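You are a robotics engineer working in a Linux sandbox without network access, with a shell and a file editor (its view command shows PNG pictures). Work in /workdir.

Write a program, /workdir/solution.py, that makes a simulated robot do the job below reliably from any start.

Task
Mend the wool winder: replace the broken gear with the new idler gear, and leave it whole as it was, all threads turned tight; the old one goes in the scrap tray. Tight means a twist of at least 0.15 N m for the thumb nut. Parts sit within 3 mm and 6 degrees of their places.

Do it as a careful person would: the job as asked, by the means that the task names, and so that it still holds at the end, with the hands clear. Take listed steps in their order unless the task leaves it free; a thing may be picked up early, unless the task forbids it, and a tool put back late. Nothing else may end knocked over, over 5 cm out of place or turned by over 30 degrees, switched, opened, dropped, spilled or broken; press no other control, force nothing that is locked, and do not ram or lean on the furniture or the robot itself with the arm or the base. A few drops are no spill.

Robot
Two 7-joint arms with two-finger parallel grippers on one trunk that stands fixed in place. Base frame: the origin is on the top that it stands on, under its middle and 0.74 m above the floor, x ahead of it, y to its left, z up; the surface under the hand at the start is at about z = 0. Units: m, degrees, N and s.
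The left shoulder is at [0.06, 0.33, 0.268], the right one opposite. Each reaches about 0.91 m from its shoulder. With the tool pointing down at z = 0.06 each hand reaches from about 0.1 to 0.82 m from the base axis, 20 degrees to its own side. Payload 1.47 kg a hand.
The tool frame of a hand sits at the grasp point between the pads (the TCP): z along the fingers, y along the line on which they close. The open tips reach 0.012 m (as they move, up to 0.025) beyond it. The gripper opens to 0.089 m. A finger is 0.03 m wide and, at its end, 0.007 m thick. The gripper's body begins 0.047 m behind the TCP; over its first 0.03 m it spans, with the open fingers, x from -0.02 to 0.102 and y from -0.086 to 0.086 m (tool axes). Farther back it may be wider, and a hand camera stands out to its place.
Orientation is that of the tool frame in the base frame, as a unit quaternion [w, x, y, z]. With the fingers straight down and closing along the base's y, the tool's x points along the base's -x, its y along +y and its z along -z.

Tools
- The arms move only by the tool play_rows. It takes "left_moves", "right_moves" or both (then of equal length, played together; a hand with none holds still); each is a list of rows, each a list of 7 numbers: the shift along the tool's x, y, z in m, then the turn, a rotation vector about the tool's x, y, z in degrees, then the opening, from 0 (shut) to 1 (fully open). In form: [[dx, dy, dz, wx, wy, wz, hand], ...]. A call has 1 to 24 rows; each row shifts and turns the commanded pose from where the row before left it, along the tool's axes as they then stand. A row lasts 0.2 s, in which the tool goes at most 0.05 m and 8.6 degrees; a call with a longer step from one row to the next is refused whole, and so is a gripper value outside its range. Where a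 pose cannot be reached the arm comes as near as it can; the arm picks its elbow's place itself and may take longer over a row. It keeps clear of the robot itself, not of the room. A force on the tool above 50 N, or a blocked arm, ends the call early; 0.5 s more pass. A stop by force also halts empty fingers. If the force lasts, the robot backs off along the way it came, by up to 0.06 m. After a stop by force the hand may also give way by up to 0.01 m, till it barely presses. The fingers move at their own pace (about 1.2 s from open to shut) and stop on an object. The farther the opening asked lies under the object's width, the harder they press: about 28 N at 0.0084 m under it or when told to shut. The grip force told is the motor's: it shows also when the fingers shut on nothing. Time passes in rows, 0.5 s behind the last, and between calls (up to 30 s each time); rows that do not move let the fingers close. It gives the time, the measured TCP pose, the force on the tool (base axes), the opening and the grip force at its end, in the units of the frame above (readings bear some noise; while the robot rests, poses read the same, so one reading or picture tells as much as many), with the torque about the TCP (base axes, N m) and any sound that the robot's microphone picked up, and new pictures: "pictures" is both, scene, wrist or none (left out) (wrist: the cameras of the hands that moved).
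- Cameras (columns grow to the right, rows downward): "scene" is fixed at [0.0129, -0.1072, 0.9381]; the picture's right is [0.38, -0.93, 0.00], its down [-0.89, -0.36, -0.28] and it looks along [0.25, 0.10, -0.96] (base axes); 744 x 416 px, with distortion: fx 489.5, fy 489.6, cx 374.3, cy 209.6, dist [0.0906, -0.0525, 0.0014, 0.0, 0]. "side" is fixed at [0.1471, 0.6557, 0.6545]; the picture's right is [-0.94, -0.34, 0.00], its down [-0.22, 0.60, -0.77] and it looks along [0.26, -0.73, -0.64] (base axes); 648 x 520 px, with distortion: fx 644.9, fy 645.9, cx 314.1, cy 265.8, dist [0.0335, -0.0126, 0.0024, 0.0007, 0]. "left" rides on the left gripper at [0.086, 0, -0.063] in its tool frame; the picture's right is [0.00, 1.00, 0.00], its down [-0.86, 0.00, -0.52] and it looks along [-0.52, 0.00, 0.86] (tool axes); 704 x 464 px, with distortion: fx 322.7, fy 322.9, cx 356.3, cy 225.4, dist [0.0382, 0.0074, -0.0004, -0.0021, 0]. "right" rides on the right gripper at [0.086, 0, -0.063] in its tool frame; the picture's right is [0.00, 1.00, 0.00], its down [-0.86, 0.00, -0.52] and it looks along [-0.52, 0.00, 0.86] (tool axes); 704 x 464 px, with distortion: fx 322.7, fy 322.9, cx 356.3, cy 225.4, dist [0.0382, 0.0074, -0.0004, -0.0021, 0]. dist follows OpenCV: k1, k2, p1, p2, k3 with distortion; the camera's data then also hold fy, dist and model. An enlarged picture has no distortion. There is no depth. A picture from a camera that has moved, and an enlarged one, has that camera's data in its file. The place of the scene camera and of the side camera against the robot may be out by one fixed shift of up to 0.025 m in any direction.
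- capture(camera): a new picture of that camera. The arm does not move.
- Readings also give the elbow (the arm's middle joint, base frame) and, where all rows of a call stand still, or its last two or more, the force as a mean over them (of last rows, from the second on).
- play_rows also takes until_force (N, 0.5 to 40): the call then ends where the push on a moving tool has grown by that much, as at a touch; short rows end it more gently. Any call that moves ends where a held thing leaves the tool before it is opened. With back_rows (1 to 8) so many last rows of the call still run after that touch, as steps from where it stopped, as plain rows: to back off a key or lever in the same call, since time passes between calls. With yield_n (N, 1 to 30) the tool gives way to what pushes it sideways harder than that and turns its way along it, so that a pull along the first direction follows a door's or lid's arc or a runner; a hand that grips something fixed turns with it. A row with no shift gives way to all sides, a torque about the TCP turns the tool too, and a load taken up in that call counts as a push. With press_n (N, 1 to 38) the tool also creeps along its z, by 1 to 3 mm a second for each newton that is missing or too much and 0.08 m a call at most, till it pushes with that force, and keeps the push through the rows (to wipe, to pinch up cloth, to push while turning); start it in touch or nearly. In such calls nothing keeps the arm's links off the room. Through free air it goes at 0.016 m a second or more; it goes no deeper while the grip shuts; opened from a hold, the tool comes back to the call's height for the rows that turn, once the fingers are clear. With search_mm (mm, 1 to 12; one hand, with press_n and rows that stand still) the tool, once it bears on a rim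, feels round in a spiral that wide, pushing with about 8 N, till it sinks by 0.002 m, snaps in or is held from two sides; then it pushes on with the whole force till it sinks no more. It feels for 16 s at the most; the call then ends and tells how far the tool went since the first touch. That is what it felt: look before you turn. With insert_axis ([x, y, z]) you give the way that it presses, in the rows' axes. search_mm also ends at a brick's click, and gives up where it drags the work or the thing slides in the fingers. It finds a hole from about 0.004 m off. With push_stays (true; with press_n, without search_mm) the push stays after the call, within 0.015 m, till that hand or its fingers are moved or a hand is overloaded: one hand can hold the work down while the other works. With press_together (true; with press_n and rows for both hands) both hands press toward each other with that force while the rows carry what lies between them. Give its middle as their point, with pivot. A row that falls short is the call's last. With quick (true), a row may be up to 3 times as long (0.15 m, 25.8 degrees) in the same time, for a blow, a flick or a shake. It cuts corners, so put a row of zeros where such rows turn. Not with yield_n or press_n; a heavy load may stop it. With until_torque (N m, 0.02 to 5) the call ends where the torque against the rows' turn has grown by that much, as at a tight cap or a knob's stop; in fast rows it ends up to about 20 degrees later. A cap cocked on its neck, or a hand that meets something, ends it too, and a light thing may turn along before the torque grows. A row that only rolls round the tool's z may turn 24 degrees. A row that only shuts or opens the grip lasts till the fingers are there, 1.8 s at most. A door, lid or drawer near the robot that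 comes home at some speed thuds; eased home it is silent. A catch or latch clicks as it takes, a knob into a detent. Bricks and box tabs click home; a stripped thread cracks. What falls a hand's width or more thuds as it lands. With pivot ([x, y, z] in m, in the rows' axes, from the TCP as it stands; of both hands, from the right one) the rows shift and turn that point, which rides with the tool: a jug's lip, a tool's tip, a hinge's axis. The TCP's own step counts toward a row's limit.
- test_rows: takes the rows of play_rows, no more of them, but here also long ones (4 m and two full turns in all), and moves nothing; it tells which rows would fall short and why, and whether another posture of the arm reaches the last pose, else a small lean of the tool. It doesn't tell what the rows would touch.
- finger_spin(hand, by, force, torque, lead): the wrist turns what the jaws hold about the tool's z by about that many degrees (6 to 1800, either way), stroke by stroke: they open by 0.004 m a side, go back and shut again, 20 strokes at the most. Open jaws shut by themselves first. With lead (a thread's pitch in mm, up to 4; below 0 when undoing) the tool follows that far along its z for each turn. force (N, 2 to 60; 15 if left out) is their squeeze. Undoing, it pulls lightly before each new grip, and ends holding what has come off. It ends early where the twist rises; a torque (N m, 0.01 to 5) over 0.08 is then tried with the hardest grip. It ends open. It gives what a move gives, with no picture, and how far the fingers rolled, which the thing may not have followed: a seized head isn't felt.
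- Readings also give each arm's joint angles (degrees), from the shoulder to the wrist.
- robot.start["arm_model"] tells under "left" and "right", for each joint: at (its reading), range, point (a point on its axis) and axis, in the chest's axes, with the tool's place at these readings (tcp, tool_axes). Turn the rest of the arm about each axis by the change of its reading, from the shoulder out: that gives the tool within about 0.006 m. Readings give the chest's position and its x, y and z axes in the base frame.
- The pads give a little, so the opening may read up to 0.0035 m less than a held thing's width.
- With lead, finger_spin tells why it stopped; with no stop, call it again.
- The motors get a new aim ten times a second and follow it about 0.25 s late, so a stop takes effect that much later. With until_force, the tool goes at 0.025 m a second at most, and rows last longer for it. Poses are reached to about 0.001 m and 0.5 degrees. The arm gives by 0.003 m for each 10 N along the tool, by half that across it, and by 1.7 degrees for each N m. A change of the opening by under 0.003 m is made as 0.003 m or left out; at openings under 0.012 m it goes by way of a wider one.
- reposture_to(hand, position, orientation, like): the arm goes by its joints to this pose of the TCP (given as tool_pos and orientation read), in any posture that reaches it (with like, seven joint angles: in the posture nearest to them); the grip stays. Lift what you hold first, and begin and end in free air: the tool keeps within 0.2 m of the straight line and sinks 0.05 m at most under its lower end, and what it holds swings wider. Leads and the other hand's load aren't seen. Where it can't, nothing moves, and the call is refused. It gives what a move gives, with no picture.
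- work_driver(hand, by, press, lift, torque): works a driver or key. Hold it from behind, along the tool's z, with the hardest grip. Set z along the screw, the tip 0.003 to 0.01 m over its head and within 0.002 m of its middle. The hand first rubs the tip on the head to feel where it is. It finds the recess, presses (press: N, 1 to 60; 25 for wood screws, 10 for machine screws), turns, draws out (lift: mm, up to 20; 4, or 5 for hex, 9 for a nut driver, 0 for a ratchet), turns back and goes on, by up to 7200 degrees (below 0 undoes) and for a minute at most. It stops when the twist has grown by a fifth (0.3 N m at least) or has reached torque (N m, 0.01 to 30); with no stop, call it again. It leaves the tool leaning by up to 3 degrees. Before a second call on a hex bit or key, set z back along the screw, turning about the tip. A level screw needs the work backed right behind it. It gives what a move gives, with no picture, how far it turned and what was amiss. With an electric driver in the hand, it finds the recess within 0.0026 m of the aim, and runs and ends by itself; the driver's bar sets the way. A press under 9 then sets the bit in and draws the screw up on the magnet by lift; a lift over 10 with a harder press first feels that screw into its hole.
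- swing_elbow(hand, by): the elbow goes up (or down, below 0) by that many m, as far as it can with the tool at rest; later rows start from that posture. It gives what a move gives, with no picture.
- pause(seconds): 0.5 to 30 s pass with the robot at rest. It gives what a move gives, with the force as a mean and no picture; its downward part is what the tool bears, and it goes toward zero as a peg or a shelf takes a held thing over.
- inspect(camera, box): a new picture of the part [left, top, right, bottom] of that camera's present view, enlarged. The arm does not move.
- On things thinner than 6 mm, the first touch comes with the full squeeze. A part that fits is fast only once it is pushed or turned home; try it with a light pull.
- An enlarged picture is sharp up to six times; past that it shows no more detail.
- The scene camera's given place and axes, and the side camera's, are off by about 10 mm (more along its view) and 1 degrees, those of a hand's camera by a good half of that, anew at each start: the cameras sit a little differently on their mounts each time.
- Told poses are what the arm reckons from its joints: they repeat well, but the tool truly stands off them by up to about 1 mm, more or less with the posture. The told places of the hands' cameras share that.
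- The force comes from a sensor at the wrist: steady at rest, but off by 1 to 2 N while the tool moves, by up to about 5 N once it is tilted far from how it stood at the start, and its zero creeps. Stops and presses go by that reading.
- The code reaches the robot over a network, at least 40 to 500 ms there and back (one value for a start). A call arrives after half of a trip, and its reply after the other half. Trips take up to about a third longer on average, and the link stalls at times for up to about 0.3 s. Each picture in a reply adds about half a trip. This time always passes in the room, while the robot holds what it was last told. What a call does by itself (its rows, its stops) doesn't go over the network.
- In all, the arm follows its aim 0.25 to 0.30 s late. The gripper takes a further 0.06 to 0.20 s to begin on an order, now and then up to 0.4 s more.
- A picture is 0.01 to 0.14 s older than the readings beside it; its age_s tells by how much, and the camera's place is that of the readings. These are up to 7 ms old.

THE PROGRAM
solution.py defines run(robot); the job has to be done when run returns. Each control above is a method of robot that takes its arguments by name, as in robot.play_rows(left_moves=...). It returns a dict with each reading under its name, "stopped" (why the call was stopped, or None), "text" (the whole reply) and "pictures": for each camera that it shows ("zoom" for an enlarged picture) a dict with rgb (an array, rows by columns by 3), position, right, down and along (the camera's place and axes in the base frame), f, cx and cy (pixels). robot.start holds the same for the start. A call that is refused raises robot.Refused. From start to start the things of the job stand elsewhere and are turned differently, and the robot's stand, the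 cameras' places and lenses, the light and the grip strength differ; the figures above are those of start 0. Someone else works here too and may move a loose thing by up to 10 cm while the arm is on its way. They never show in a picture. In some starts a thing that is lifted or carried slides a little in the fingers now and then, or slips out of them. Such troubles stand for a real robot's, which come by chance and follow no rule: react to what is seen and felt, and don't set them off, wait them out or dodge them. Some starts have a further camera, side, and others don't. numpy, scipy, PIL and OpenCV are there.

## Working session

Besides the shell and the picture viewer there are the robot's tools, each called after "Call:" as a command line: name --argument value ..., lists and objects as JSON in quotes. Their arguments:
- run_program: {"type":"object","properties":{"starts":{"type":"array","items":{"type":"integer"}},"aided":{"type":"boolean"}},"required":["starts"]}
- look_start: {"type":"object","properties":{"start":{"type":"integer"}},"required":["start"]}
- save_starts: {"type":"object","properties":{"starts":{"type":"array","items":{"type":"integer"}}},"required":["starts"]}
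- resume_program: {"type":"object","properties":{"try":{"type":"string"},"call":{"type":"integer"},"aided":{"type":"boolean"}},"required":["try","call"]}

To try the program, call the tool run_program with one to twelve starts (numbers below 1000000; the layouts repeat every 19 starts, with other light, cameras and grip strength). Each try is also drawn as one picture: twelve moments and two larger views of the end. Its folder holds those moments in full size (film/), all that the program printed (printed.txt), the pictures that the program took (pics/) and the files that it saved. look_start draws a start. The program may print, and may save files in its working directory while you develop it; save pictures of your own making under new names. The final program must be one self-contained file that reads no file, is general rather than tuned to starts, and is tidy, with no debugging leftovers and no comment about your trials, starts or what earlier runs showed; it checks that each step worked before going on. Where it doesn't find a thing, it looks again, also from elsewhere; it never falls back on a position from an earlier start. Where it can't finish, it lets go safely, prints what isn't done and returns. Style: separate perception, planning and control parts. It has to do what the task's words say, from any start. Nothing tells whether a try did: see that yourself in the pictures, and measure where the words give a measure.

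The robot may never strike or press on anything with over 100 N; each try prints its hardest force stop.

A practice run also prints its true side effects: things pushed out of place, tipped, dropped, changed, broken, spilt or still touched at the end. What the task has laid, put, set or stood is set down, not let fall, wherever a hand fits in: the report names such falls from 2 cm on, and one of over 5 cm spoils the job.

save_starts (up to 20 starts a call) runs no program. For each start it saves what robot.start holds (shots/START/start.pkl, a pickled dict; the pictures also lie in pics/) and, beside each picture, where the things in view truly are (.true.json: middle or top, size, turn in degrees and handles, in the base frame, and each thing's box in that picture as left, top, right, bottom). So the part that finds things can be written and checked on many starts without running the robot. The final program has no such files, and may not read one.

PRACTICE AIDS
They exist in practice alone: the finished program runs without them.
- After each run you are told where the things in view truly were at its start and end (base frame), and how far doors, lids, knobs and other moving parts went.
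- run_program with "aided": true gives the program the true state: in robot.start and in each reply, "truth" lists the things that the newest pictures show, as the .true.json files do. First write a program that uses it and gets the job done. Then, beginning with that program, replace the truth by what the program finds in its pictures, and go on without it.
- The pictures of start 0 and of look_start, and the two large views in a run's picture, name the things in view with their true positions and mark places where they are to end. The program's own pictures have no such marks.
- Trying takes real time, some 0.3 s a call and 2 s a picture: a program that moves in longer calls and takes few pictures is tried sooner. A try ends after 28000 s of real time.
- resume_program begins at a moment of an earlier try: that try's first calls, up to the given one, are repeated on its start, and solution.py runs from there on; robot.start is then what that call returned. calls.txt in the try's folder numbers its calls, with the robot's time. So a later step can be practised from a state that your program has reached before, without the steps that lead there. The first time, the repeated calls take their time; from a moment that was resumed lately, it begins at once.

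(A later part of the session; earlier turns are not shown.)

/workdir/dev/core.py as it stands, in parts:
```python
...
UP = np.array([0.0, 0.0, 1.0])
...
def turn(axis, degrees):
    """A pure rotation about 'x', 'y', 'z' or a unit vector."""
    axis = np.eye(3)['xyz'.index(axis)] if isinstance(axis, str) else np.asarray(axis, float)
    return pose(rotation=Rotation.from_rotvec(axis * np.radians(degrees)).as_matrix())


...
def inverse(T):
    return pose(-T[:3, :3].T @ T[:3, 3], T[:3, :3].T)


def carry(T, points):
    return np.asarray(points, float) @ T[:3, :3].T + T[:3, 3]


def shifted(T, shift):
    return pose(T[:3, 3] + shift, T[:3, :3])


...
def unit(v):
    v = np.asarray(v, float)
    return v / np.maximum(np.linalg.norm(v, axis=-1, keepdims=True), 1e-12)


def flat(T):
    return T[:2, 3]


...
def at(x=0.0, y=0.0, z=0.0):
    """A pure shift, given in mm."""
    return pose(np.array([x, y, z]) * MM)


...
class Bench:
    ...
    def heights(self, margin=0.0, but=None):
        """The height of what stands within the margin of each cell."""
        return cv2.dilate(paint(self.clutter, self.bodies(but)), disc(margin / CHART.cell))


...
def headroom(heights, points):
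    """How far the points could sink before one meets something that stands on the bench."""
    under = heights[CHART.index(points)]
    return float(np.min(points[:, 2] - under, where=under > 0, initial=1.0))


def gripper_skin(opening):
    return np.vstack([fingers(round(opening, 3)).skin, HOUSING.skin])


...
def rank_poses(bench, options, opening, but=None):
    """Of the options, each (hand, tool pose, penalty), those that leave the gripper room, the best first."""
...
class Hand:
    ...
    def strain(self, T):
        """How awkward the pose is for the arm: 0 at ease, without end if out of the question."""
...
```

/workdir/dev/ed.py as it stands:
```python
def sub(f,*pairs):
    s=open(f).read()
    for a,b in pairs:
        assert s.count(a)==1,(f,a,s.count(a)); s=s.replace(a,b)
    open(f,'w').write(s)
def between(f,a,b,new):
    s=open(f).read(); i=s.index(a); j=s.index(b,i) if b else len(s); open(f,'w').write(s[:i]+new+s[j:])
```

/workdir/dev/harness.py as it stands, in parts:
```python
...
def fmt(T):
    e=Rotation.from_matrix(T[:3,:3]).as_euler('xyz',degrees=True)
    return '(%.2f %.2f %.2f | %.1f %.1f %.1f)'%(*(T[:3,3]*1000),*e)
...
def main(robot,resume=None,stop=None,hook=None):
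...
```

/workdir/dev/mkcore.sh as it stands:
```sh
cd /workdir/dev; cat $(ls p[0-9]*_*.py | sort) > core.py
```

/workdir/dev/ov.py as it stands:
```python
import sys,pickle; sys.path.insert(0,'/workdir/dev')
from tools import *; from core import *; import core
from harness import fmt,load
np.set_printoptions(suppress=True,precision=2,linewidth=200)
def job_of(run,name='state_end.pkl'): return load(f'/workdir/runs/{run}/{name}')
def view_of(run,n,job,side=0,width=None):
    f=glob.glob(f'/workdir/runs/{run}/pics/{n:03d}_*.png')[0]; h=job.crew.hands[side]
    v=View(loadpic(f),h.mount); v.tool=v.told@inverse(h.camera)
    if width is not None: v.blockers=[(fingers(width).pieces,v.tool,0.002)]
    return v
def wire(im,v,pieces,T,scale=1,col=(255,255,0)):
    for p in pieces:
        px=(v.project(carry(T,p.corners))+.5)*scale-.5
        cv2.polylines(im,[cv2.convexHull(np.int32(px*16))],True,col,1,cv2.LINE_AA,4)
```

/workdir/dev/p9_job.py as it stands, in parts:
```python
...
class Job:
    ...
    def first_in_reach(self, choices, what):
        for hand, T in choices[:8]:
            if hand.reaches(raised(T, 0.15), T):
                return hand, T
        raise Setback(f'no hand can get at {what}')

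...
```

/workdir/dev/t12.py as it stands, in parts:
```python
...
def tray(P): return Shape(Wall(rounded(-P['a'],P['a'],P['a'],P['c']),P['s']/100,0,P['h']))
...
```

Call:
run_program --starts '[3,4,5,6,7,8,9,10,11,12,13,14]' --aided true

```text
start 3: the program ran to its end; ended at 4 s after 2 calls; force stops 0; side effects: none; picture: runs/027_start3/film.png
truly, at the start (base frame, m): drive gear middle [0.265, -0.055, 0.043], turned -90.0 degrees; spindle gear middle [0.265, -0.139, 0.042], turned -90.0 degrees; idler gear middle [0.212, 0.091, 0.006], turned 32.0 degrees; bridge plate middle [0.265, -0.091, 0.036], turned -90.0 degrees; thumb nut middle [0.265, -0.103, 0.048], turned -90.0 degrees; crank middle [0.265, -0.041, 0.077], turned -90.0 degrees; winding cone middle [0.265, -0.143, 0.104], turned -90.0 degrees; broken gear middle [0.265, -0.103, 0.024], turned -90.0 degrees; dish top [0.234, -0.363, 0.004], turned -88.0 degrees; wool winder leaflet middle [0.456, 0.0, 0.133], turned -80.0 degrees; scrap tray middle [0.234, -0.363, 0.009], turned -88.0 degrees; finial middle [0.255, 0.24, 0.015], turned -180.0 degrees
truly, at the end (base frame, m): drive gear middle [0.265, -0.055, 0.043], turned -90.0 degrees; spindle gear middle [0.265, -0.139, 0.042], turned -90.0 degrees; idler gear middle [0.212, 0.091, 0.006], turned 32.0 degrees; bridge plate middle [0.265, -0.091, 0.036], turned -90.0 degrees; thumb nut middle [0.265, -0.103, 0.048], turned -90.0 degrees; crank middle [0.265, -0.041, 0.077], turned -90.0 degrees; winding cone middle [0.265, -0.143, 0.104], turned -90.0 degrees; broken gear middle [0.265, -0.103, 0.024], turned -90.0 degrees; dish top [0.234, -0.363, 0.004], turned -88.0 degrees; dress form foot middle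 [0.235, 0.5, 0.013], turned -90.0 degrees; hip section middle [0.285, 0.64, 0.023], turned -78.0 degrees; dress form leaflet middle [0.524, 0.5, 0.133], turned -90.0 degrees; bust section middle [0.308, 0.35, 0.04], turned -100.0 degrees; waist section middle [0.165, 0.63, 0.013], turned -105.0 degrees; scrap tray middle [0.234, -0.363, 0.009], turned -88.0 degrees; padded arm middle [0.173, 0.384, 0.007], turned -86.0 degrees
_to', hand=self.side, position=goal[:3, 3].tolist(), orientation=[w, x, y, z], like=like)
    ~~~~~~~~~~~~~^^^^^^^^^^^^^^^^^^^^^^^^^^^^^^^^^^^^^^^^^^^^^^^^^^^^^^^^^^^^^^^^^^^^^^^^^^^^^^^^^^^^^^^^^^^^^^^^^^^^
  File "/workdir/dev/core.py", line 914, in act
    self.reply = self.ask(control, **arguments)
                 ~~~~~~~~^^^^^^^^^^^^^^^^^^^^^^
  File "/workdir/dev/core.py", line 909, in ask
    return getattr(self.robot, control)(**arguments)
           ~~~~~~~~~~~~~~~~~~~~~~~~~~~~^^^^^^^^^^^^^
  File "/workdir/dev/harness.py", line 33, in call
    if o and t['name'] not in('padded arm',) and np.linalg.norm(np.subtract(o['centre'],t['centre']))>0.006 and t['name'] not in s.handled: log('    MOVED',t['name'],o['centre'],o.get('yaw'),'->',t['centre'],t.get('yaw'),t.get('tilt'))
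                                                                            ~^^^^^^^^^^
KeyError: 'centre'

start 4: the program ran to its end; ended at 4 s after 2 calls; force stops 0; side effects: none; picture: runs/027_start4/film.png
truly, at the start (base frame, m): drive gear middle [0.265, -0.055, 0.043], turned -90.0 degrees; spindle gear middle [0.265, -0.139, 0.042], turned -90.0 degrees; idler gear middle [0.07, 0.084, 0.006], turned 139.0 degrees; bridge plate middle [0.265, -0.091, 0.036], turned -90.0 degrees; thumb nut middle [0.265, -0.103, 0.048], turned -90.0 degrees; crank middle [0.265, -0.042, 0.077], turned -90.0 degrees; winding cone middle [0.265, -0.143, 0.104], turned -90.0 degrees; broken gear middle [0.265, -0.103, 0.024], turned -90.0 degrees; dish top [0.201, -0.347, 0.004], turned -56.0 degrees; wool winder leaflet middle [0.468, -0.05, 0.133], turned -102.0 degrees; scrap tray middle [0.201, -0.347, 0.009], turned -56.0 degrees
truly, at the end (base frame, m): drive gear middle [0.265, -0.055, 0.043], turned -90.0 degrees; spindle gear middle [0.265, -0.139, 0.042], turned -90.0 degrees; idler gear middle [0.07, 0.084, 0.006], turned 139.0 degrees; bridge plate middle [0.265, -0.091, 0.036], turned -90.0 degrees; thumb nut middle [0.265, -0.103, 0.048], turned -90.0 degrees; crank middle [0.265, -0.042, 0.077], turned -90.0 degrees; winding cone middle [0.265, -0.143, 0.104], turned -90.0 degrees; broken gear middle [0.265, -0.103, 0.024], turned -90.0 degrees; dish top [0.201, -0.347, 0.004], turned -56.0 degrees; dress form foot middle [0.235, 0.5, 0.013], turned -90.0 degrees; hip section middle [0.285, 0.64, 0.023], turned -78.0 degrees; dress form leaflet middle [0.524, 0.5, 0.133], turned -90.0 degrees; bust section middle [0.308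, 0.35, 0.04], turned -100.0 degrees; waist section middle [0.165, 0.63, 0.013], turned -105.0 degrees; scrap tray middle [0.201, -0.347, 0.009], turned -56.0 degrees
pped = self.link.act('play_rows', **{f'{self.side}_moves': rows[first:first + 24]}, **options)['stopped']
              ~~~~~~~~~~~~~^^^^^^^^^^^^^^^^^^^^^^^^^^^^^^^^^^^^^^^^^^^^^^^^^^^^^^^^^^^^^^^^^^^^^^^^^^
  File "/workdir/dev/core.py", line 914, in act
    self.reply = self.ask(control, **arguments)
                 ~~~~~~~~^^^^^^^^^^^^^^^^^^^^^^
  File "/workdir/dev/core.py", line 909, in ask
    return getattr(self.robot, control)(**arguments)
           ~~~~~~~~~~~~~~~~~~~~~~~~~~~~^^^^^^^^^^^^^
  File "/workdir/dev/harness.py", line 33, in call
    if o and t['name'] not in('padded arm',) and np.linalg.norm(np.subtract(o['centre'],t['centre']))>0.006 and t['name'] not in s.handled: log('    MOVED',t['name'],o['centre'],o.get('yaw'),'->',t['centre'],t.get('yaw'),t.get('tilt'))
                                                                            ~^^^^^^^^^^
KeyError: 'centre'

start 5: the program ran to its end; ended at 4 s after 2 calls; force stops 0; side effects: none; picture: runs/027_start5/film.png
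truly, at the start (base frame, m): drive gear middle [0.265, 0.045, 0.043], turned -90.0 degrees; idler gear middle [0.278, 0.18, 0.006], turned -167.0 degrees; bridge plate middle [0.265, 0.009, 0.036], turned -90.0 degrees; thumb nut middle [0.265, -0.003, 0.048], turned -90.0 degrees; crank middle [0.265, 0.058, 0.077], turned -90.0 degrees; winding cone middle [0.265, -0.043, 0.104], turned -90.0 degrees; broken gear middle [0.265, -0.003, 0.024], turned -90.0 degrees; dish top [0.162, -0.181, 0.004], turned -117.0 degrees; wool winder leaflet middle [0.484, -0.014, 0.133], turned -96.0 degrees; finial middle [0.255, 0.34, 0.015], turned 180.0 degrees; scrap tray middle [0.162, -0.181, 0.009], turned -117.0 degrees; bust section middle [0.308, 0.45, 0.04], turned -100.0 degrees
truly, at the end (base frame, m): drive gear middle [0.265, 0.045, 0.043], turned -90.0 degrees; idler gear middle [0.278, 0.18, 0.006], turned -167.0 degrees; bridge plate middle [0.265, 0.009, 0.036], turned -90.0 degrees; thumb nut middle [0.265, -0.003, 0.048], turned -90.0 degrees; crank middle [0.265, 0.058, 0.077], turned -90.0 degrees; winding cone middle [0.265, -0.043, 0.104], turned -90.0 degrees; broken gear middle [0.265, -0.003, 0.024], turned -90.0 degrees; dish top [0.162, -0.181, 0.004], turned -117.0 degrees; wool winder leaflet middle [0.484, -0.014, 0.133], turned -96.0 degrees; bust section middle [0.308, 0.45, 0.04], turned -100.0 degrees; dress form foot middle [0.235, 0.6, 0.013], turned -90.0 degrees; padded arm middle [0.174, 0.484, 0.007], turned -86.0 degrees; dress form leaflet middle [0.524, 0.6, 0.133], turned -90.0 degrees; scrap tray middle [0.162, -0.181, 0.009], turned -117.0 degrees; padded arm middle [0.172, 0.404, 0.007], turned -93.0 degrees; finial middle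 [0.255, 0.34, 0.015], turned 180.0 degrees
_to', hand=self.side, position=goal[:3, 3].tolist(), orientation=[w, x, y, z], like=like)
    ~~~~~~~~~~~~~^^^^^^^^^^^^^^^^^^^^^^^^^^^^^^^^^^^^^^^^^^^^^^^^^^^^^^^^^^^^^^^^^^^^^^^^^^^^^^^^^^^^^^^^^^^^^^^^^^^^
  File "/workdir/dev/core.py", line 914, in act
    self.reply = self.ask(control, **arguments)
                 ~~~~~~~~^^^^^^^^^^^^^^^^^^^^^^
  File "/workdir/dev/core.py", line 909, in ask
    return getattr(self.robot, control)(**arguments)
           ~~~~~~~~~~~~~~~~~~~~~~~~~~~~^^^^^^^^^^^^^
  File "/workdir/dev/harness.py", line 33, in call
    if o and t['name'] not in('padded arm',) and np.linalg.norm(np.subtract(o['centre'],t['centre']))>0.006 and t['name'] not in s.handled: log('    MOVED',t['name'],o['centre'],o.get('yaw'),'->',t['centre'],t.get('yaw'),t.get('tilt'))
                                                                            ~^^^^^^^^^^
KeyError: 'centre'

start 6: the program ran to its end; ended at 4 s after 2 calls; force stops 0; side effects: none; picture: runs/027_start6/film.png
truly, at the start (base frame, m): drive gear middle [0.315, -0.005, 0.043], turned -90.0 degrees; idler gear middle [0.191, 0.174, 0.006], turned -99.0 degrees; bridge plate middle [0.315, -0.041, 0.036], turned -90.0 degrees; thumb nut middle [0.315, -0.053, 0.048], turned -90.0 degrees; crank middle [0.315, 0.008, 0.077], turned -90.0 degrees; winding cone middle [0.315, -0.093, 0.104], turned -90.0 degrees; broken gear middle [0.315, -0.053, 0.024], turned -90.0 degrees; dish top [0.178, -0.152, 0.004], turned -53.0 degrees; wool winder leaflet middle [0.531, 0.003, 0.133], turned -82.0 degrees; scrap tray middle [0.178, -0.152, 0.009], turned -53.0 degrees; finial middle [0.305, 0.29, 0.015], turned 180.0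 degrees; bust section middle [0.358, 0.4, 0.04], turned -100.0 degrees
truly, at the end (base frame, m): drive gear middle [0.315, -0.005, 0.043], turned -90.0 degrees; idler gear middle [0.191, 0.174, 0.006], turned -99.0 degrees; bridge plate middle [0.315, -0.041, 0.036], turned -90.0 degrees; thumb nut middle [0.315, -0.053, 0.048], turned -90.0 degrees; crank middle [0.315, 0.008, 0.077], turned -90.0 degrees; winding cone middle [0.315, -0.093, 0.104], turned -90.0 degrees; broken gear middle [0.315, -0.053, 0.024], turned -90.0 degrees; dish top [0.178, -0.152, 0.004], turned -53.0 degrees; wool winder leaflet middle [0.531, 0.003, 0.133], turned -82.0 degrees; scrap tray middle [0.178, -0.152, 0.009], turned -53.0 degrees; bust section middle [0.358, 0.4, 0.04], turned -100.0 degrees; padded arm middle [0.223, 0.434, 0.007], turned -86.0 degrees; padded arm middle [0.222, 0.354, 0.007], turned -93.0 degrees; dress form leaflet middle [0.574, 0.55, 0.133], turned -90.0 degrees; finial middle [0.305, 0.29, 0.015], turned 180.0 degrees
_to', hand=self.side, position=goal[:3, 3].tolist(), orientation=[w, x, y, z], like=like)
    ~~~~~~~~~~~~~^^^^^^^^^^^^^^^^^^^^^^^^^^^^^^^^^^^^^^^^^^^^^^^^^^^^^^^^^^^^^^^^^^^^^^^^^^^^^^^^^^^^^^^^^^^^^^^^^^^^
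  File "/workdir/dev/core.py", line 914, in act
    self.reply = self.ask(control, **arguments)
                 ~~~~~~~~^^^^^^^^^^^^^^^^^^^^^^
  File "/workdir/dev/core.py", line 909, in ask
    return getattr(self.robot, control)(**arguments)
           ~~~~~~~~~~~~~~~~~~~~~~~~~~~~^^^^^^^^^^^^^
  File "/workdir/dev/harness.py", line 33, in call
    if o and t['name'] not in('padded arm',) and np.linalg.norm(np.subtract(o['centre'],t['centre']))>0.006 and t['name'] not in s.handled: log('    MOVED',t['name'],o['centre'],o.get('yaw'),'->',t['centre'],t.get('yaw'),t.get('tilt'))
                                                                            ~^^^^^^^^^^
KeyError: 'centre'

start 7: the program ran to its end; ended at 5 s after 2 calls; force stops 0; side effects: none; picture: runs/027_start7/film.png
truly, at the start (base frame, m): drive gear middle [0.315, 0.045, 0.043], turned -90.0 degrees; spindle gear middle [0.315, -0.039, 0.042], turned -90.0 degrees; idler gear middle [0.286, 0.208, 0.006], turned -130.0 degrees; bridge plate middle [0.315, 0.009, 0.036], turned -90.0 degrees; thumb nut middle [0.315, -0.003, 0.048], turned -90.0 degrees; crank middle [0.315, 0.058, 0.077], turned -90.0 degrees; winding cone middle [0.315, -0.043, 0.104], turned -90.0 degrees; broken gear middle [0.315, -0.003, 0.024], turned -90.0 degrees; dish top [0.258, -0.268, 0.004], turned -85.0 degrees; wool winder leaflet middle [0.526, -0.048, 0.133], turned -93.0 degrees; finial middle [0.305, 0.34, 0.015], turned 180.0 degrees; scrap tray middle [0.258, -0.268, 0.009], turned -85.0 degrees; bust section middle [0.358, 0.45, 0.04], turned -100.0 degrees; padded arm middle [0.222, 0.404, 0.007], turned -93.0 degrees
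truly, at the end (base frame, m): drive gear middle [0.315, 0.045, 0.043], turned -90.0 degrees; spindle gear middle [0.315, -0.039, 0.042], turned -90.0 degrees; idler gear middle [0.286, 0.208, 0.006], turned -130.0 degrees; bridge plate middle [0.315, 0.009, 0.036], turned -90.0 degrees; thumb nut middle [0.315, -0.003, 0.048], turned -90.0 degrees; crank middle [0.315, 0.058, 0.077], turned -90.0 degrees; winding cone middle [0.315, -0.043, 0.104], turned -90.0 degrees; broken gear middle [0.315, -0.003, 0.024], turned -90.0 degrees; dish top [0.258, -0.268, 0.004], turned -85.0 degrees; wool winder leaflet middle [0.526, -0.048, 0.133], turned -93.0 degrees; scrap tray middle [0.258, -0.268, 0.009], turned -85.0 degrees; bust section middle [0.358, 0.45, 0.04], turned -100.0 degrees; padded arm middle [0.224, 0.484, 0.007], turned -86.0 degrees; dress form foot middle [0.285, 0.6, 0.013], turned -90.0 degrees; padded arm middle [0.222, 0.404, 0.007], turned -93.0 degrees; finial middle [0.305, 0.34, 0.015], turned 180.0 degrees
_to', hand=self.side, position=goal[:3, 3].tolist(), orientation=[w, x, y, z], like=like)
    ~~~~~~~~~~~~~^^^^^^^^^^^^^^^^^^^^^^^^^^^^^^^^^^^^^^^^^^^^^^^^^^^^^^^^^^^^^^^^^^^^^^^^^^^^^^^^^^^^^^^^^^^^^^^^^^^^
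  File "/workdir/dev/core.py", line 914, in act
    self.reply = self.ask(control, **arguments)
                 ~~~~~~~~^^^^^^^^^^^^^^^^^^^^^^
  File "/workdir/dev/core.py", line 909, in ask
    return getattr(self.robot, control)(**arguments)
           ~~~~~~~~~~~~~~~~~~~~~~~~~~~~^^^^^^^^^^^^^
  File "/workdir/dev/harness.py", line 33, in call
    if o and t['name'] not in('padded arm',) and np.linalg.norm(np.subtract(o['centre'],t['centre']))>0.006 and t['name'] not in s.handled: log('    MOVED',t['name'],o['centre'],o.get('yaw'),'->',t['centre'],t.get('yaw'),t.get('tilt'))
                                                                            ~^^^^^^^^^^
KeyError: 'centre'

start 8: the program ran to its end; ended at 4 s after 2 calls; force stops 0; side effects: none; picture: runs/027_start8/film.png
truly, at the start (base frame, m): drive gear middle [0.315, 0.095, 0.043], turned -90.0 degrees; idler gear middle [0.068, 0.189, 0.006], turned 30.0 degrees; bridge plate middle [0.315, 0.059, 0.036], turned -90.0 degrees; thumb nut middle [0.315, 0.047, 0.048], turned -90.0 degrees; crank middle [0.315, 0.108, 0.077], turned -90.0 degrees; winding cone middle [0.315, 0.007, 0.104], turned -90.0 degrees; broken gear middle [0.315, 0.047, 0.024], turned -90.0 degrees; dish top [0.238, -0.181, 0.004], turned -86.0 degrees; wool winder leaflet middle [0.487, 0.084, 0.133], turned -90.0 degrees; finial middle [0.305, 0.39, 0.015], turned 180.0 degrees; scrap tray middle [0.238, -0.181, 0.009], turned -86.0 degrees
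truly, at the end (base frame, m): drive gear middle [0.315, 0.095, 0.043], turned -90.0 degrees; idler gear middle [0.068, 0.189, 0.006], turned 30.0 degrees; bridge plate middle [0.315, 0.059, 0.036], turned -90.0 degrees; thumb nut middle [0.315, 0.047, 0.048], turned -90.0 degrees; crank middle [0.315, 0.108, 0.077], turned -90.0 degrees; winding cone middle [0.315, 0.007, 0.104], turned -90.0 degrees; broken gear middle [0.315, 0.047, 0.024], turned -90.0 degrees; dish top [0.238, -0.181, 0.004], turned -86.0 degrees; wool winder leaflet middle [0.487, 0.084, 0.133], turned -90.0 degrees; bust section middle [0.358, 0.5, 0.04], turned -100.0 degrees; padded arm middle [0.224, 0.534, 0.007], turned -86.0 degrees; padded arm middle [0.222, 0.454, 0.007], turned -93.0 degrees; finial middle [0.305, 0.39, 0.015], turned 180.0 degrees; dress form foot middle [0.285, 0.65, 0.013], turned -90.0 degrees; scrap tray middle [0.238, -0.181, 0.009], turned -86.0 degrees
_to', hand=self.side, position=goal[:3, 3].tolist(), orientation=[w, x, y, z], like=like)
    ~~~~~~~~~~~~~^^^^^^^^^^^^^^^^^^^^^^^^^^^^^^^^^^^^^^^^^^^^^^^^^^^^^^^^^^^^^^^^^^^^^^^^^^^^^^^^^^^^^^^^^^^^^^^^^^^^
  File "/workdir/dev/core.py", line 914, in act
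    self.reply = self.ask(control, **arguments)
                 ~~~~~~~~^^^^^^^^^^^^^^^^^^^^^^
  File "/workdir/dev/core.py", line 909, in ask
    return getattr(self.robot, control)(**arguments)
           ~~~~~~~~~~~~~~~~~~~~~~~~~~~~^^^^^^^^^^^^^
  File "/workdir/dev/harness.py", line 33, in call
    if o and t['name'] not in('padded arm',) and np.linalg.norm(np.subtract(o['centre'],t['centre']))>0.006 and t['name'] not in s.handled: log('    MOVED',t['name'],o['centre'],o.get('yaw'),'->',t['centre'],t.get('yaw'),t.get('tilt'))
                                                                            ~^^^^^^^^^^
KeyError: 'centre'

start 9: the program ran to its end; ended at 5 s after 2 calls; force stops 0; side effects: none; picture: runs/027_start9/film.png
truly, at the start (base frame, m): drive gear middle [0.315, 0.095, 0.043], turned -90.0 degrees; idler gear middle [0.198, 0.182, 0.006], turned 51.0 degrees; bridge plate middle [0.315, 0.059, 0.036], turned -90.0 degrees; thumb nut middle [0.315, 0.047, 0.048], turned -90.0 degrees; crank middle [0.315, 0.109, 0.077], turned -90.0 degrees; winding cone middle [0.315, 0.007, 0.104], turned -90.0 degrees; broken gear middle [0.315, 0.047, 0.024], turned -90.0 degrees; dish top [0.246, -0.152, 0.004], turned -86.0 degrees; wool winder leaflet middle [0.542, 0.025, 0.133], turned -81.0 degrees; finial middle [0.305, 0.39, 0.015], turned -180.0 degrees; bust section middle [0.358, 0.5, 0.04], turned -100.0 degrees; padded arm middle [0.222, 0.454, 0.007], turned -93.0 degrees
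truly, at the end (base frame, m): drive gear middle [0.315, 0.095, 0.043], turned -90.0 degrees; idler gear middle [0.198, 0.182, 0.006], turned 51.0 degrees; bridge plate middle [0.315, 0.059, 0.036], turned -90.0 degrees; thumb nut middle [0.315, 0.047, 0.048], turned -90.0 degrees; crank middle [0.315, 0.109, 0.077], turned -90.0 degrees; winding cone middle [0.315, 0.007, 0.104], turned -90.0 degrees; broken gear middle [0.315, 0.047, 0.024], turned -90.0 degrees; dish top [0.246, -0.152, 0.004], turned -86.0 degrees; wool winder leaflet middle [0.542, 0.025, 0.133], turned -81.0 degrees; bust section middle [0.358, 0.5, 0.04], turned -100.0 degrees; padded arm middle [0.223, 0.534, 0.007], turned -86.0 degrees; padded arm middle [0.222, 0.454, 0.007], turned -93.0 degrees; finial middle [0.305, 0.39, 0.015], turned -180.0 degrees; dress form foot middle [0.285, 0.65, 0.013], turned -90.0 degrees
_to', hand=self.side, position=goal[:3, 3].tolist(), orientation=[w, x, y, z], like=like)
    ~~~~~~~~~~~~~^^^^^^^^^^^^^^^^^^^^^^^^^^^^^^^^^^^^^^^^^^^^^^^^^^^^^^^^^^^^^^^^^^^^^^^^^^^^^^^^^^^^^^^^^^^^^^^^^^^^
  File "/workdir/dev/core.py", line 914, in act
    self.reply = self.ask(control, **arguments)
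                 ~~~~~~~~^^^^^^^^^^^^^^^^^^^^^^
  File "/workdir/dev/core.py", line 909, in ask
    return getattr(self.robot, control)(**arguments)
           ~~~~~~~~~~~~~~~~~~~~~~~~~~~~^^^^^^^^^^^^^
  File "/workdir/dev/harness.py", line 33, in call
    if o and t['name'] not in('padded arm',) and np.linalg.norm(np.subtract(o['centre'],t['centre']))>0.006 and t['name'] not in s.handled: log('    MOVED',t['name'],o['centre'],o.get('yaw'),'->',t['centre'],t.get('yaw'),t.get('tilt'))
                                                                            ~^^^^^^^^^^
KeyError: 'centre'

start 10: the program ran to its end; ended at 4 s after 2 calls; force stops 0; side effects: none; picture: runs/027_start10/film.png
truly, at the start (base frame, m): drive gear middle [0.365, -0.005, 0.043], turned -90.0 degrees; idler gear middle [0.423, 0.091, 0.006], turned -148.0 degrees; bridge plate middle [0.365, -0.041, 0.036], turned -90.0 degrees; thumb nut middle [0.365, -0.053, 0.048], turned -90.0 degrees; crank middle [0.365, 0.008, 0.077], turned -90.0 degrees; winding cone middle [0.365, -0.093, 0.104], turned -90.0 degrees; broken gear middle [0.365, -0.053, 0.024], turned -90.0 degrees; dish top [0.228, -0.204, 0.004], turned -59.0 degrees; wool winder leaflet middle [0.6, -0.07, 0.133], turned -93.0 degrees; scrap tray middle [0.228, -0.204, 0.009], turned -59.0 degrees
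truly, at the end (base frame, m): drive gear middle [0.365, -0.005, 0.043], turned -90.0 degrees; idler gear middle [0.423, 0.091, 0.006], turned -148.0 degrees; bridge plate middle [0.365, -0.041, 0.036], turned -90.0 degrees; thumb nut middle [0.365, -0.053, 0.048], turned -90.0 degrees; crank middle [0.365, 0.008, 0.077], turned -90.0 degrees; winding cone middle [0.365, -0.093, 0.104], turned -90.0 degrees; broken gear middle [0.365, -0.053, 0.024], turned -90.0 degrees; dish top [0.228, -0.204, 0.004], turned -59.0 degrees; wool winder leaflet middle [0.6, -0.07, 0.133], turned -93.0 degrees; dress form foot middle [0.335, 0.55, 0.013], turned -90.0 degrees; padded arm middle [0.273, 0.434, 0.007], turned -86.0 degrees; bust section middle [0.408, 0.4, 0.04], turned -100.0 degrees; waist section middle [0.265, 0.68, 0.013], turned -105.0 degrees; padded arm middle [0.272, 0.354, 0.007], turned -93.0 degrees; hip section middle [0.385, 0.69, 0.023], turned -78.0 degrees; scrap tray middle [0.228, -0.204, 0.009], turned -59.0 degrees
pped = self.link.act('play_rows', **{f'{self.side}_moves': rows[first:first + 24]}, **options)['stopped']
              ~~~~~~~~~~~~~^^^^^^^^^^^^^^^^^^^^^^^^^^^^^^^^^^^^^^^^^^^^^^^^^^^^^^^^^^^^^^^^^^^^^^^^^^
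  File "/workdir/dev/core.py", line 914, in act
    self.reply = self.ask(control, **arguments)
                 ~~~~~~~~^^^^^^^^^^^^^^^^^^^^^^
  File "/workdir/dev/core.py", line 909, in ask
    return getattr(self.robot, control)(**arguments)
           ~~~~~~~~~~~~~~~~~~~~~~~~~~~~^^^^^^^^^^^^^
  File "/workdir/dev/harness.py", line 33, in call
    if o and t['name'] not in('padded arm',) and np.linalg.norm(np.subtract(o['centre'],t['centre']))>0.006 and t['name'] not in s.handled: log('    MOVED',t['name'],o['centre'],o.get('yaw'),'->',t['centre'],t.get('yaw'),t.get('tilt'))
                                                                            ~^^^^^^^^^^
KeyError: 'centre'

start 11: the program ran to its end; ended at 4 s after 2 calls; force stops 0; side effects: none; picture: runs/027_start11/film.png
truly, at the start (base frame, m): drive gear middle [0.365, 0.145, 0.043], turned -90.0 degrees; idler gear middle [0.222, 0.164, 0.006], turned -121.0 degrees; bridge plate middle [0.365, 0.109, 0.036], turned -90.0 degrees; thumb nut middle [0.365, 0.097, 0.048], turned -90.0 degrees; crank middle [0.365, 0.158, 0.077], turned -90.0 degrees; winding cone middle [0.365, 0.057, 0.104], turned -90.0 degrees; broken gear middle [0.365, 0.097, 0.024], turned -90.0 degrees; dish top [0.251, -0.128, 0.004], turned -72.0 degrees; wool winder leaflet middle [0.518, 0.164, 0.133], turned -87.0 degrees; finial middle [0.355, 0.44, 0.015], turned 180.0 degrees; scrap tray middle [0.251, -0.128, 0.009], turned -72.0 degrees; padded arm middle [0.272, 0.504, 0.007], turned -93.0 degrees; bust section middle [0.408, 0.55, 0.04], turned -100.0 degrees; padded arm middle [0.274, 0.584, 0.007], turned -86.0 degrees
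truly, at the end (base frame, m): drive gear middle [0.365, 0.145, 0.043], turned -90.0 degrees; idler gear middle [0.222, 0.164, 0.006], turned -121.0 degrees; bridge plate middle [0.365, 0.109, 0.036], turned -90.0 degrees; thumb nut middle [0.365, 0.097, 0.048], turned -90.0 degrees; crank middle [0.365, 0.158, 0.077], turned -90.0 degrees; winding cone middle [0.365, 0.057, 0.104], turned -90.0 degrees; broken gear middle [0.365, 0.097, 0.024], turned -90.0 degrees; dish top [0.251, -0.128, 0.004], turned -72.0 degrees; wool winder leaflet middle [0.518, 0.164, 0.133], turned -87.0 degrees; scrap tray middle [0.251, -0.128, 0.009], turned -72.0 degrees; padded arm middle [0.272, 0.504, 0.007], turned -93.0 degrees; bust section middle [0.408, 0.55, 0.04], turned -100.0 degrees; padded arm middle [0.274, 0.584, 0.007], turned -86.0 degrees; finial middle [0.355, 0.44, 0.015], turned 180.0 degrees; dress form foot middle [0.335, 0.7, 0.013], turned -90.0 degrees
_to', hand=self.side, position=goal[:3, 3].tolist(), orientation=[w, x, y, z], like=like)
    ~~~~~~~~~~~~~^^^^^^^^^^^^^^^^^^^^^^^^^^^^^^^^^^^^^^^^^^^^^^^^^^^^^^^^^^^^^^^^^^^^^^^^^^^^^^^^^^^^^^^^^^^^^^^^^^^^
  File "/workdir/dev/core.py", line 914, in act
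    self.reply = self.ask(control, **arguments)
                 ~~~~~~~~^^^^^^^^^^^^^^^^^^^^^^
  File "/workdir/dev/core.py", line 909, in ask
    return getattr(self.robot, control)(**arguments)
           ~~~~~~~~~~~~~~~~~~~~~~~~~~~~^^^^^^^^^^^^^
  File "/workdir/dev/harness.py", line 33, in call
    if o and t['name'] not in('padded arm',) and np.linalg.norm(np.subtract(o['centre'],t['centre']))>0.006 and t['name'] not in s.handled: log('    MOVED',t['name'],o['centre'],o.get('yaw'),'->',t['centre'],t.get('yaw'),t.get('tilt'))
                                                                            ~^^^^^^^^^^
KeyError: 'centre'

start 12: the program ran to its end; ended at 4 s after 2 calls; force stops 0; side effects: none; picture: runs/027_start12/film.png
truly, at the start (base frame, m): drive gear middle [0.315, -0.005, 0.043], turned -90.0 degrees; spindle gear middle [0.315, -0.089, 0.042], turned -90.0 degrees; idler gear middle [0.256, 0.12, 0.006], turned -175.0 degrees; bridge plate middle [0.315, -0.041, 0.036], turned -90.0 degrees; thumb nut middle [0.315, -0.053, 0.048], turned -90.0 degrees; crank middle [0.315, 0.008, 0.077], turned -90.0 degrees; winding cone middle [0.315, -0.093, 0.104], turned -90.0 degrees; broken gear middle [0.315, -0.053, 0.024], turned -90.0 degrees; dish top [0.328, -0.262, 0.004], turned -85.0 degrees; wool winder leaflet middle [0.532, -0.106, 0.133], turned -95.0 degrees; scrap tray middle [0.328, -0.262, 0.009], turned -85.0 degrees
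truly, at the end (base frame, m): drive gear middle [0.315, -0.005, 0.043], turned -90.0 degrees; spindle gear middle [0.315, -0.089, 0.042], turned -90.0 degrees; idler gear middle [0.256, 0.12, 0.006], turned -175.0 degrees; bridge plate middle [0.315, -0.041, 0.036], turned -90.0 degrees; thumb nut middle [0.315, -0.053, 0.048], turned -90.0 degrees; crank middle [0.315, 0.008, 0.077], turned -90.0 degrees; winding cone middle [0.315, -0.093, 0.104], turned -90.0 degrees; broken gear middle [0.315, -0.053, 0.024], turned -90.0 degrees; dish top [0.328, -0.262, 0.004], turned -85.0 degrees; wool winder leaflet middle [0.532, -0.106, 0.133], turned -95.0 degrees; scrap tray middle [0.328, -0.262, 0.009], turned -85.0 degrees; dress form foot middle [0.285, 0.55, 0.013], turned -90.0 degrees; bust section middle [0.358, 0.4, 0.04], turned -100.0 degrees; padded arm middle [0.223, 0.434, 0.007], turned -86.0 degrees; hip section middle [0.335, 0.69, 0.023], turned -78.0 degrees; waist section middle [0.215, 0.68, 0.013], turned -105.0 degrees
_to', hand=self.side, position=goal[:3, 3].tolist(), orientation=[w, x, y, z], like=like)
    ~~~~~~~~~~~~~^^^^^^^^^^^^^^^^^^^^^^^^^^^^^^^^^^^^^^^^^^^^^^^^^^^^^^^^^^^^^^^^^^^^^^^^^^^^^^^^^^^^^^^^^^^^^^^^^^^^
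  File "/workdir/dev/core.py", line 914, in act
    self.reply = self.ask(control, **arguments)
                 ~~~~~~~~^^^^^^^^^^^^^^^^^^^^^^
  File "/workdir/dev/core.py", line 909, in ask
    return getattr(self.robot, control)(**arguments)
           ~~~~~~~~~~~~~~~~~~~~~~~~~~~~^^^^^^^^^^^^^
  File "/workdir/dev/harness.py", line 33, in call
    if o and t['name'] not in('padded arm',) and np.linalg.norm(np.subtract(o['centre'],t['centre']))>0.006 and t['name'] not in s.handled: log('    MOVED',t['name'],o['centre'],o.get('yaw'),'->',t['centre'],t.get('yaw'),t.get('tilt'))
                                                                            ~^^^^^^^^^^
KeyError: 'centre'

start 13: the program ran to its end; ended at 4 s after 2 calls; force stops 0; side effects: none; picture: runs/027_start13/film.png
truly, at the start (base frame, m): drive gear middle [0.365, 0.045, 0.043], turned -90.0 degrees; idler gear middle [0.185, 0.271, 0.006], turned -157.0 degrees; bridge plate middle [0.365, 0.009, 0.036], turned -90.0 degrees; thumb nut middle [0.365, -0.003, 0.048], turned -90.0 degrees; crank middle [0.365, 0.058, 0.077], turned -90.0 degrees; winding cone middle [0.365, -0.043, 0.104], turned -90.0 degrees; broken gear middle [0.365, -0.003, 0.024], turned -90.0 degrees; dish top [0.331, -0.212, 0.004], turned -84.0 degrees; wool winder leaflet middle [0.575, -0.129, 0.133], turned -96.0 degrees; scrap tray middle [0.331, -0.212, 0.009], turned -84.0 degrees; finial middle [0.355, 0.34, 0.015], turned 180.0 degrees; padded arm middle [0.272, 0.404, 0.007], turned -93.0 degrees
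truly, at the end (base frame, m): drive gear middle [0.365, 0.045, 0.043], turned -90.0 degrees; idler gear middle [0.185, 0.271, 0.006], turned -157.0 degrees; bridge plate middle [0.365, 0.009, 0.036], turned -90.0 degrees; thumb nut middle [0.365, -0.003, 0.048], turned -90.0 degrees; crank middle [0.365, 0.058, 0.077], turned -90.0 degrees; winding cone middle [0.365, -0.043, 0.104], turned -90.0 degrees; broken gear middle [0.365, -0.003, 0.024], turned -90.0 degrees; dish top [0.331, -0.212, 0.004], turned -84.0 degrees; wool winder leaflet middle [0.575, -0.129, 0.133], turned -96.0 degrees; scrap tray middle [0.331, -0.212, 0.009], turned -84.0 degrees; padded arm middle [0.274, 0.484, 0.007], turned -86.0 degrees; bust section middle [0.408, 0.45, 0.04], turned -100.0 degrees; dress form foot middle [0.335, 0.6, 0.013], turned -90.0 degrees; padded arm middle [0.272, 0.404, 0.007], turned -93.0 degrees; finial middle [0.355, 0.34, 0.015], turned 180.0 degrees; waist section middle [0.265, 0.73, 0.013], turned -105.0 degrees
_to', hand=self.side, position=goal[:3, 3].tolist(), orientation=[w, x, y, z], like=like)
    ~~~~~~~~~~~~~^^^^^^^^^^^^^^^^^^^^^^^^^^^^^^^^^^^^^^^^^^^^^^^^^^^^^^^^^^^^^^^^^^^^^^^^^^^^^^^^^^^^^^^^^^^^^^^^^^^^
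  File "/workdir/dev/core.py", line 914, in act
    self.reply = self.ask(control, **arguments)
                 ~~~~~~~~^^^^^^^^^^^^^^^^^^^^^^
  File "/workdir/dev/core.py", line 909, in ask
    return getattr(self.robot, control)(**arguments)
           ~~~~~~~~~~~~~~~~~~~~~~~~~~~~^^^^^^^^^^^^^
  File "/workdir/dev/harness.py", line 33, in call
    if o and t['name'] not in('padded arm',) and np.linalg.norm(np.subtract(o['centre'],t['centre']))>0.006 and t['name'] not in s.handled: log('    MOVED',t['name'],o['centre'],o.get('yaw'),'->',t['centre'],t.get('yaw'),t.get('tilt'))
                                                                            ~^^^^^^^^^^
KeyError: 'centre'

start 14: the program ran to its end; ended at 4 s after 2 calls; force stops 0; side effects: none; picture: runs/027_start14/film.png
truly, at the start (base frame, m): drive gear middle [0.215, 0.095, 0.043], turned -90.0 degrees; idler gear middle [0.124, 0.026, 0.006], turned 90.0 degrees; bridge plate middle [0.215, 0.059, 0.036], turned -90.0 degrees; thumb nut middle [0.215, 0.047, 0.048], turned -90.0 degrees; crank middle [0.215, 0.109, 0.077], turned -90.0 degrees; winding cone middle [0.215, 0.007, 0.104], turned -90.0 degrees; broken gear middle [0.215, 0.047, 0.024], turned -90.0 degrees; dish top [0.227, -0.226, 0.004], turned -75.0 degrees; wool winder leaflet middle [0.426, 0.068, 0.133], turned -83.0 degrees; scrap tray middle [0.227, -0.226, 0.009], turned -75.0 degrees; finial middle [0.205, 0.39, 0.015], turned -180.0 degrees
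truly, at the end (base frame, m): drive gear middle [0.215, 0.095, 0.043], turned -90.0 degrees; idler gear middle [0.124, 0.026, 0.006], turned 90.0 degrees; bridge plate middle [0.215, 0.059, 0.036], turned -90.0 degrees; thumb nut middle [0.215, 0.047, 0.048], turned -90.0 degrees; crank middle [0.215, 0.109, 0.077], turned -90.0 degrees; winding cone middle [0.215, 0.007, 0.104], turned -90.0 degrees; broken gear middle [0.215, 0.047, 0.024], turned -90.0 degrees; dish top [0.227, -0.226, 0.004], turned -75.0 degrees; bust section middle [0.258, 0.5, 0.04], turned -100.0 degrees; wool winder leaflet middle [0.426, 0.068, 0.133], turned -83.0 degrees; scrap tray middle [0.227, -0.226, 0.009], turned -75.0 degrees; dress form leaflet middle [0.474, 0.65, 0.133], turned -90.0 degrees; dress form foot middle [0.185, 0.65, 0.013], turned -90.0 degrees
_to', hand=self.side, position=goal[:3, 3].tolist(), orientation=[w, x, y, z], like=like)
    ~~~~~~~~~~~~~^^^^^^^^^^^^^^^^^^^^^^^^^^^^^^^^^^^^^^^^^^^^^^^^^^^^^^^^^^^^^^^^^^^^^^^^^^^^^^^^^^^^^^^^^^^^^^^^^^^^
  File "/workdir/dev/core.py", line 914, in act
    self.reply = self.ask(control, **arguments)
                 ~~~~~~~~^^^^^^^^^^^^^^^^^^^^^^
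  File "/workdir/dev/core.py", line 909, in ask
    return getattr(self.robot, control)(**arguments)
           ~~~~~~~~~~~~~~~~~~~~~~~~~~~~^^^^^^^^^^^^^
  File "/workdir/dev/harness.py", line 33, in call
    if o and t['name'] not in('padded arm',) and np.linalg.norm(np.subtract(o['centre'],t['centre']))>0.006 and t['name'] not in s.handled: log('    MOVED',t['name'],o['centre'],o.get('yaw'),'->',t['centre'],t.get('yaw'),t.get('tilt'))
                                                                            ~^^^^^^^^^^
KeyError: 'centre'
```

```bash
cd /workdir/dev; python3 - <<'E'
from ed import *
sub('harness.py',("if o and t['name'] not in('padded arm',) and","if o and 'centre' in t and 'centre' in o and t['name'] not in('padded arm',) and"))
E
rm -rf ../runs/027_*; cat > ../solution.py <<'E'
import sys; sys.path.insert(0,'/workdir/dev')
import harness
def run(robot): harness.main(robot,resume='/workdir/runs/021_start4/state05.pkl',stop=7)
E
```

```text
(no output)
```

Call:
resume_program --try "021_start4" --call 83 --aided true

```text
start 4: the program ran to its end; ended at 257 s after 7 calls; force stops 0; side effects: ww worn is still touched; picture: runs/028_start4/film.png
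truly, at the start (base frame, m): drive gear middle [0.265, -0.055, 0.043], turned -90.0 degrees; spindle gear middle [0.265, -0.139, 0.042], turned -90.0 degrees; idler gear middle [0.07, 0.084, 0.006], turned 139.0 degrees; bridge plate middle [0.265, -0.091, 0.036], turned -90.0 degrees; thumb nut middle [0.265, -0.103, 0.048], turned -90.0 degrees; crank middle [0.265, -0.042, 0.077], turned -90.0 degrees; winding cone middle [0.265, -0.143, 0.104], turned -90.0 degrees; broken gear middle [0.265, -0.103, 0.024], turned -90.0 degrees; dish top [0.201, -0.347, 0.004], turned -56.0 degrees; wool winder leaflet middle [0.468, -0.05, 0.133], turned -102.0 degrees; scrap tray middle [0.201, -0.347, 0.009], turned -56.0 degrees
truly, at the end (base frame, m): drive gear middle [0.265, -0.055, 0.043], turned -90.0 degrees; spindle gear middle [0.265, -0.139, 0.042], turned -90.0 degrees; idler gear middle [0.07, 0.084, 0.006], turned 139.0 degrees; bridge plate middle [0.332, 0.161, 0.005], turned -90.0 degrees; thumb nut middle [0.177, 0.053, 0.007], turned 9.0 degrees; crank middle [0.151, -0.064, 0.019], turned -91.0 degrees; winding cone middle [0.378, -0.395, 0.048], turned -90.0 degrees; broken gear middle [0.264, -0.102, 0.182], turned -90.0 degrees; dish top [0.201, -0.347, 0.004], turned -56.0 degrees; wool winder leaflet middle [0.468, -0.05, 0.133], turned -102.0 degrees; scrap tray middle [0.201, -0.347, 0.009], turned -56.0 degrees; finial middle [0.255, 0.24, 0.015], turned 180.0 degrees; dress form foot middle [0.235, 0.5, 0.013], turned -90.0 degrees; hip section middle [0.285, 0.64, 0.023], turned -78.0 degrees; dress form leaflet middle [0.524, 0.5, 0.133], turned -90.0 degrees; bust section middle [0.308, 0.35, 0.04], turned -100.0 degrees
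#88 Setback: no hand can get at the scrap tray.
#89 Setback: no hand can get at the scrap tray.
#90 Setback: no hand can get at the scrap tray.
#90 Setback: no hand can get at the scrap tray.
#90 Setback: no hand can get at the scrap tray.
GAVE UP at put the broken gear in the scrap tray
```

```bash
cd /workdir/dev; cat > t14.py <<'E'
from ov import *
job=job_of('028_start4'); b=job.bench; hand=job.crew.hands[0]; tray=b.tray; gear=hand.load
print(fmt(tray.pose),fmt(hand.hold))
away = unit([*(flat(tray.pose) - hand.shoulder[:2]), 0])
skin=gripper_skin(gear.width+0.009); H=b.heights(0.003)
for slant, shift in ((0, 0), (0, 0.012), (8, 0.012), (16, 0.012)):
  out=[]
  for yaw in range(0,360,30):
    T=shifted(tray.pose @ at(0, 0, 4.5 + 25 * np.sin(np.radians(slant))), away * shift)@ turn(inverse(tray.pose)[:3, :3] @ np.cross(UP, away), slant) @ turn('z', yaw) @ inverse(hand.hold)
    out.append('%.0f/%.1f'%(headroom(H,carry(T,skin))*1000,hand.strain(T)))
  print(slant,out)
E
python3 t14.py
```

```text
(199.83 -348.11 0.00 | -0.0 -0.0 34.0) (0.28 0.02 25.48 | 180.0 -0.2 -0.1)
0 ['0/inf', '0/inf', '5/inf', '0/inf', '-272/inf', '-272/inf', '0/inf', '5/inf', '5/inf', '0/inf', '5/inf', '0/inf']
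0 ['-9/inf', '-9/inf', '-9/inf', '-9/inf', '-272/inf', '-272/inf', '-9/inf', '-9/inf', '-9/inf', '-9/inf', '-9/inf', '-9/inf']
8 ['-10/2.3', '-10/2.4', '-10/2.5', '-11/2.8', '-9/inf', '-254/inf', '-10/2.9', '-10/2.5', '-10/2.4', '-11/2.3', '-9/2.3', '-8/2.3']
16 ['-12/1.7', '-11/1.8', '-12/1.9', '-13/2.2', '-10/inf', '-8/inf', '-12/2.3', '-11/1.9', '-12/1.8', '-12/1.7', '-9/1.7', '-8/1.7']
```

```bash
cd /workdir/dev; python3 - <<'E'
from ed import *
between('p9_job.py',"            options = [(hand, shifted(tray.pose","            _, goal = self.first_in_reach(rank_poses(self.bench, options, gear","""            options = [(hand, tray.pose @ at(0, 0, 4.5 + 25 * np.sin(np.radians(slant)))
                        @ turn(inverse(tray.pose)[:3, :3] @ np.cross(UP, away), slant) @ turn('z', yaw) @ inverse(hand.hold),
                        slant / 5) for yaw in range(0, 360, 15) for slant in (0, 8, 15, 22)]
""")
E
sh mkcore.sh
```

```text
(no output)
```

Call:
resume_program --try "021_start4" --call 83 --aided true

```text
start 4: the program ran to its end; ended at 273 s after 17 calls; force stops 0; side effects: none; picture: runs/029_start4/film.png
truly, at the start (base frame, m): drive gear middle [0.265, -0.055, 0.043], turned -90.0 degrees; spindle gear middle [0.265, -0.139, 0.042], turned -90.0 degrees; idler gear middle [0.07, 0.084, 0.006], turned 139.0 degrees; bridge plate middle [0.265, -0.091, 0.036], turned -90.0 degrees; thumb nut middle [0.265, -0.103, 0.048], turned -90.0 degrees; crank middle [0.265, -0.042, 0.077], turned -90.0 degrees; winding cone middle [0.265, -0.143, 0.104], turned -90.0 degrees; broken gear middle [0.265, -0.103, 0.024], turned -90.0 degrees; dish top [0.201, -0.347, 0.004], turned -56.0 degrees; wool winder leaflet middle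 [0.468, -0.05, 0.133], turned -102.0 degrees; scrap tray middle [0.201, -0.347, 0.009], turned -56.0 degrees
truly, at the end (base frame, m): drive gear middle [0.265, -0.055, 0.043], turned -90.0 degrees; spindle gear middle [0.265, -0.139, 0.042], turned -90.0 degrees; idler gear middle [0.07, 0.084, 0.006], turned 139.0 degrees; bridge plate middle [0.332, 0.161, 0.005], turned -90.0 degrees; thumb nut middle [0.177, 0.053, 0.007], turned 9.0 degrees; crank middle [0.151, -0.064, 0.019], turned -91.0 degrees; winding cone middle [0.378, -0.395, 0.048], turned -90.0 degrees; broken gear middle [0.202, -0.348, 0.01], turned 169.0 degrees; dish top [0.201, -0.347, 0.004], turned -56.0 degrees; scrap tray middle [0.201, -0.347, 0.009], turned -56.0 degrees; square pole middle [0.295, 0.75, 0.12], turned -90.0 degrees; dress form foot middle [0.235, 0.5, 0.013], turned -90.0 degrees; hip section middle [0.285, 0.64, 0.023], turned -78.0 degrees; dress form leaflet middle [0.524, 0.5, 0.133], turned -90.0 degrees; bust section middle [0.308, 0.35, 0.04], turned -100.0 degrees; wool winder leaflet middle [0.468, -0.05, 0.133], turned -102.0 degrees
#96 Setback: no hand can get at the new gear.
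#98 Setback: no hand can get at the new gear.
#100 Setback: no hand can get at the new gear.
#100 Setback: no hand can get at the new gear.
#100 Setback: no hand can get at the new gear.
GAVE UP at fit the new gear
```

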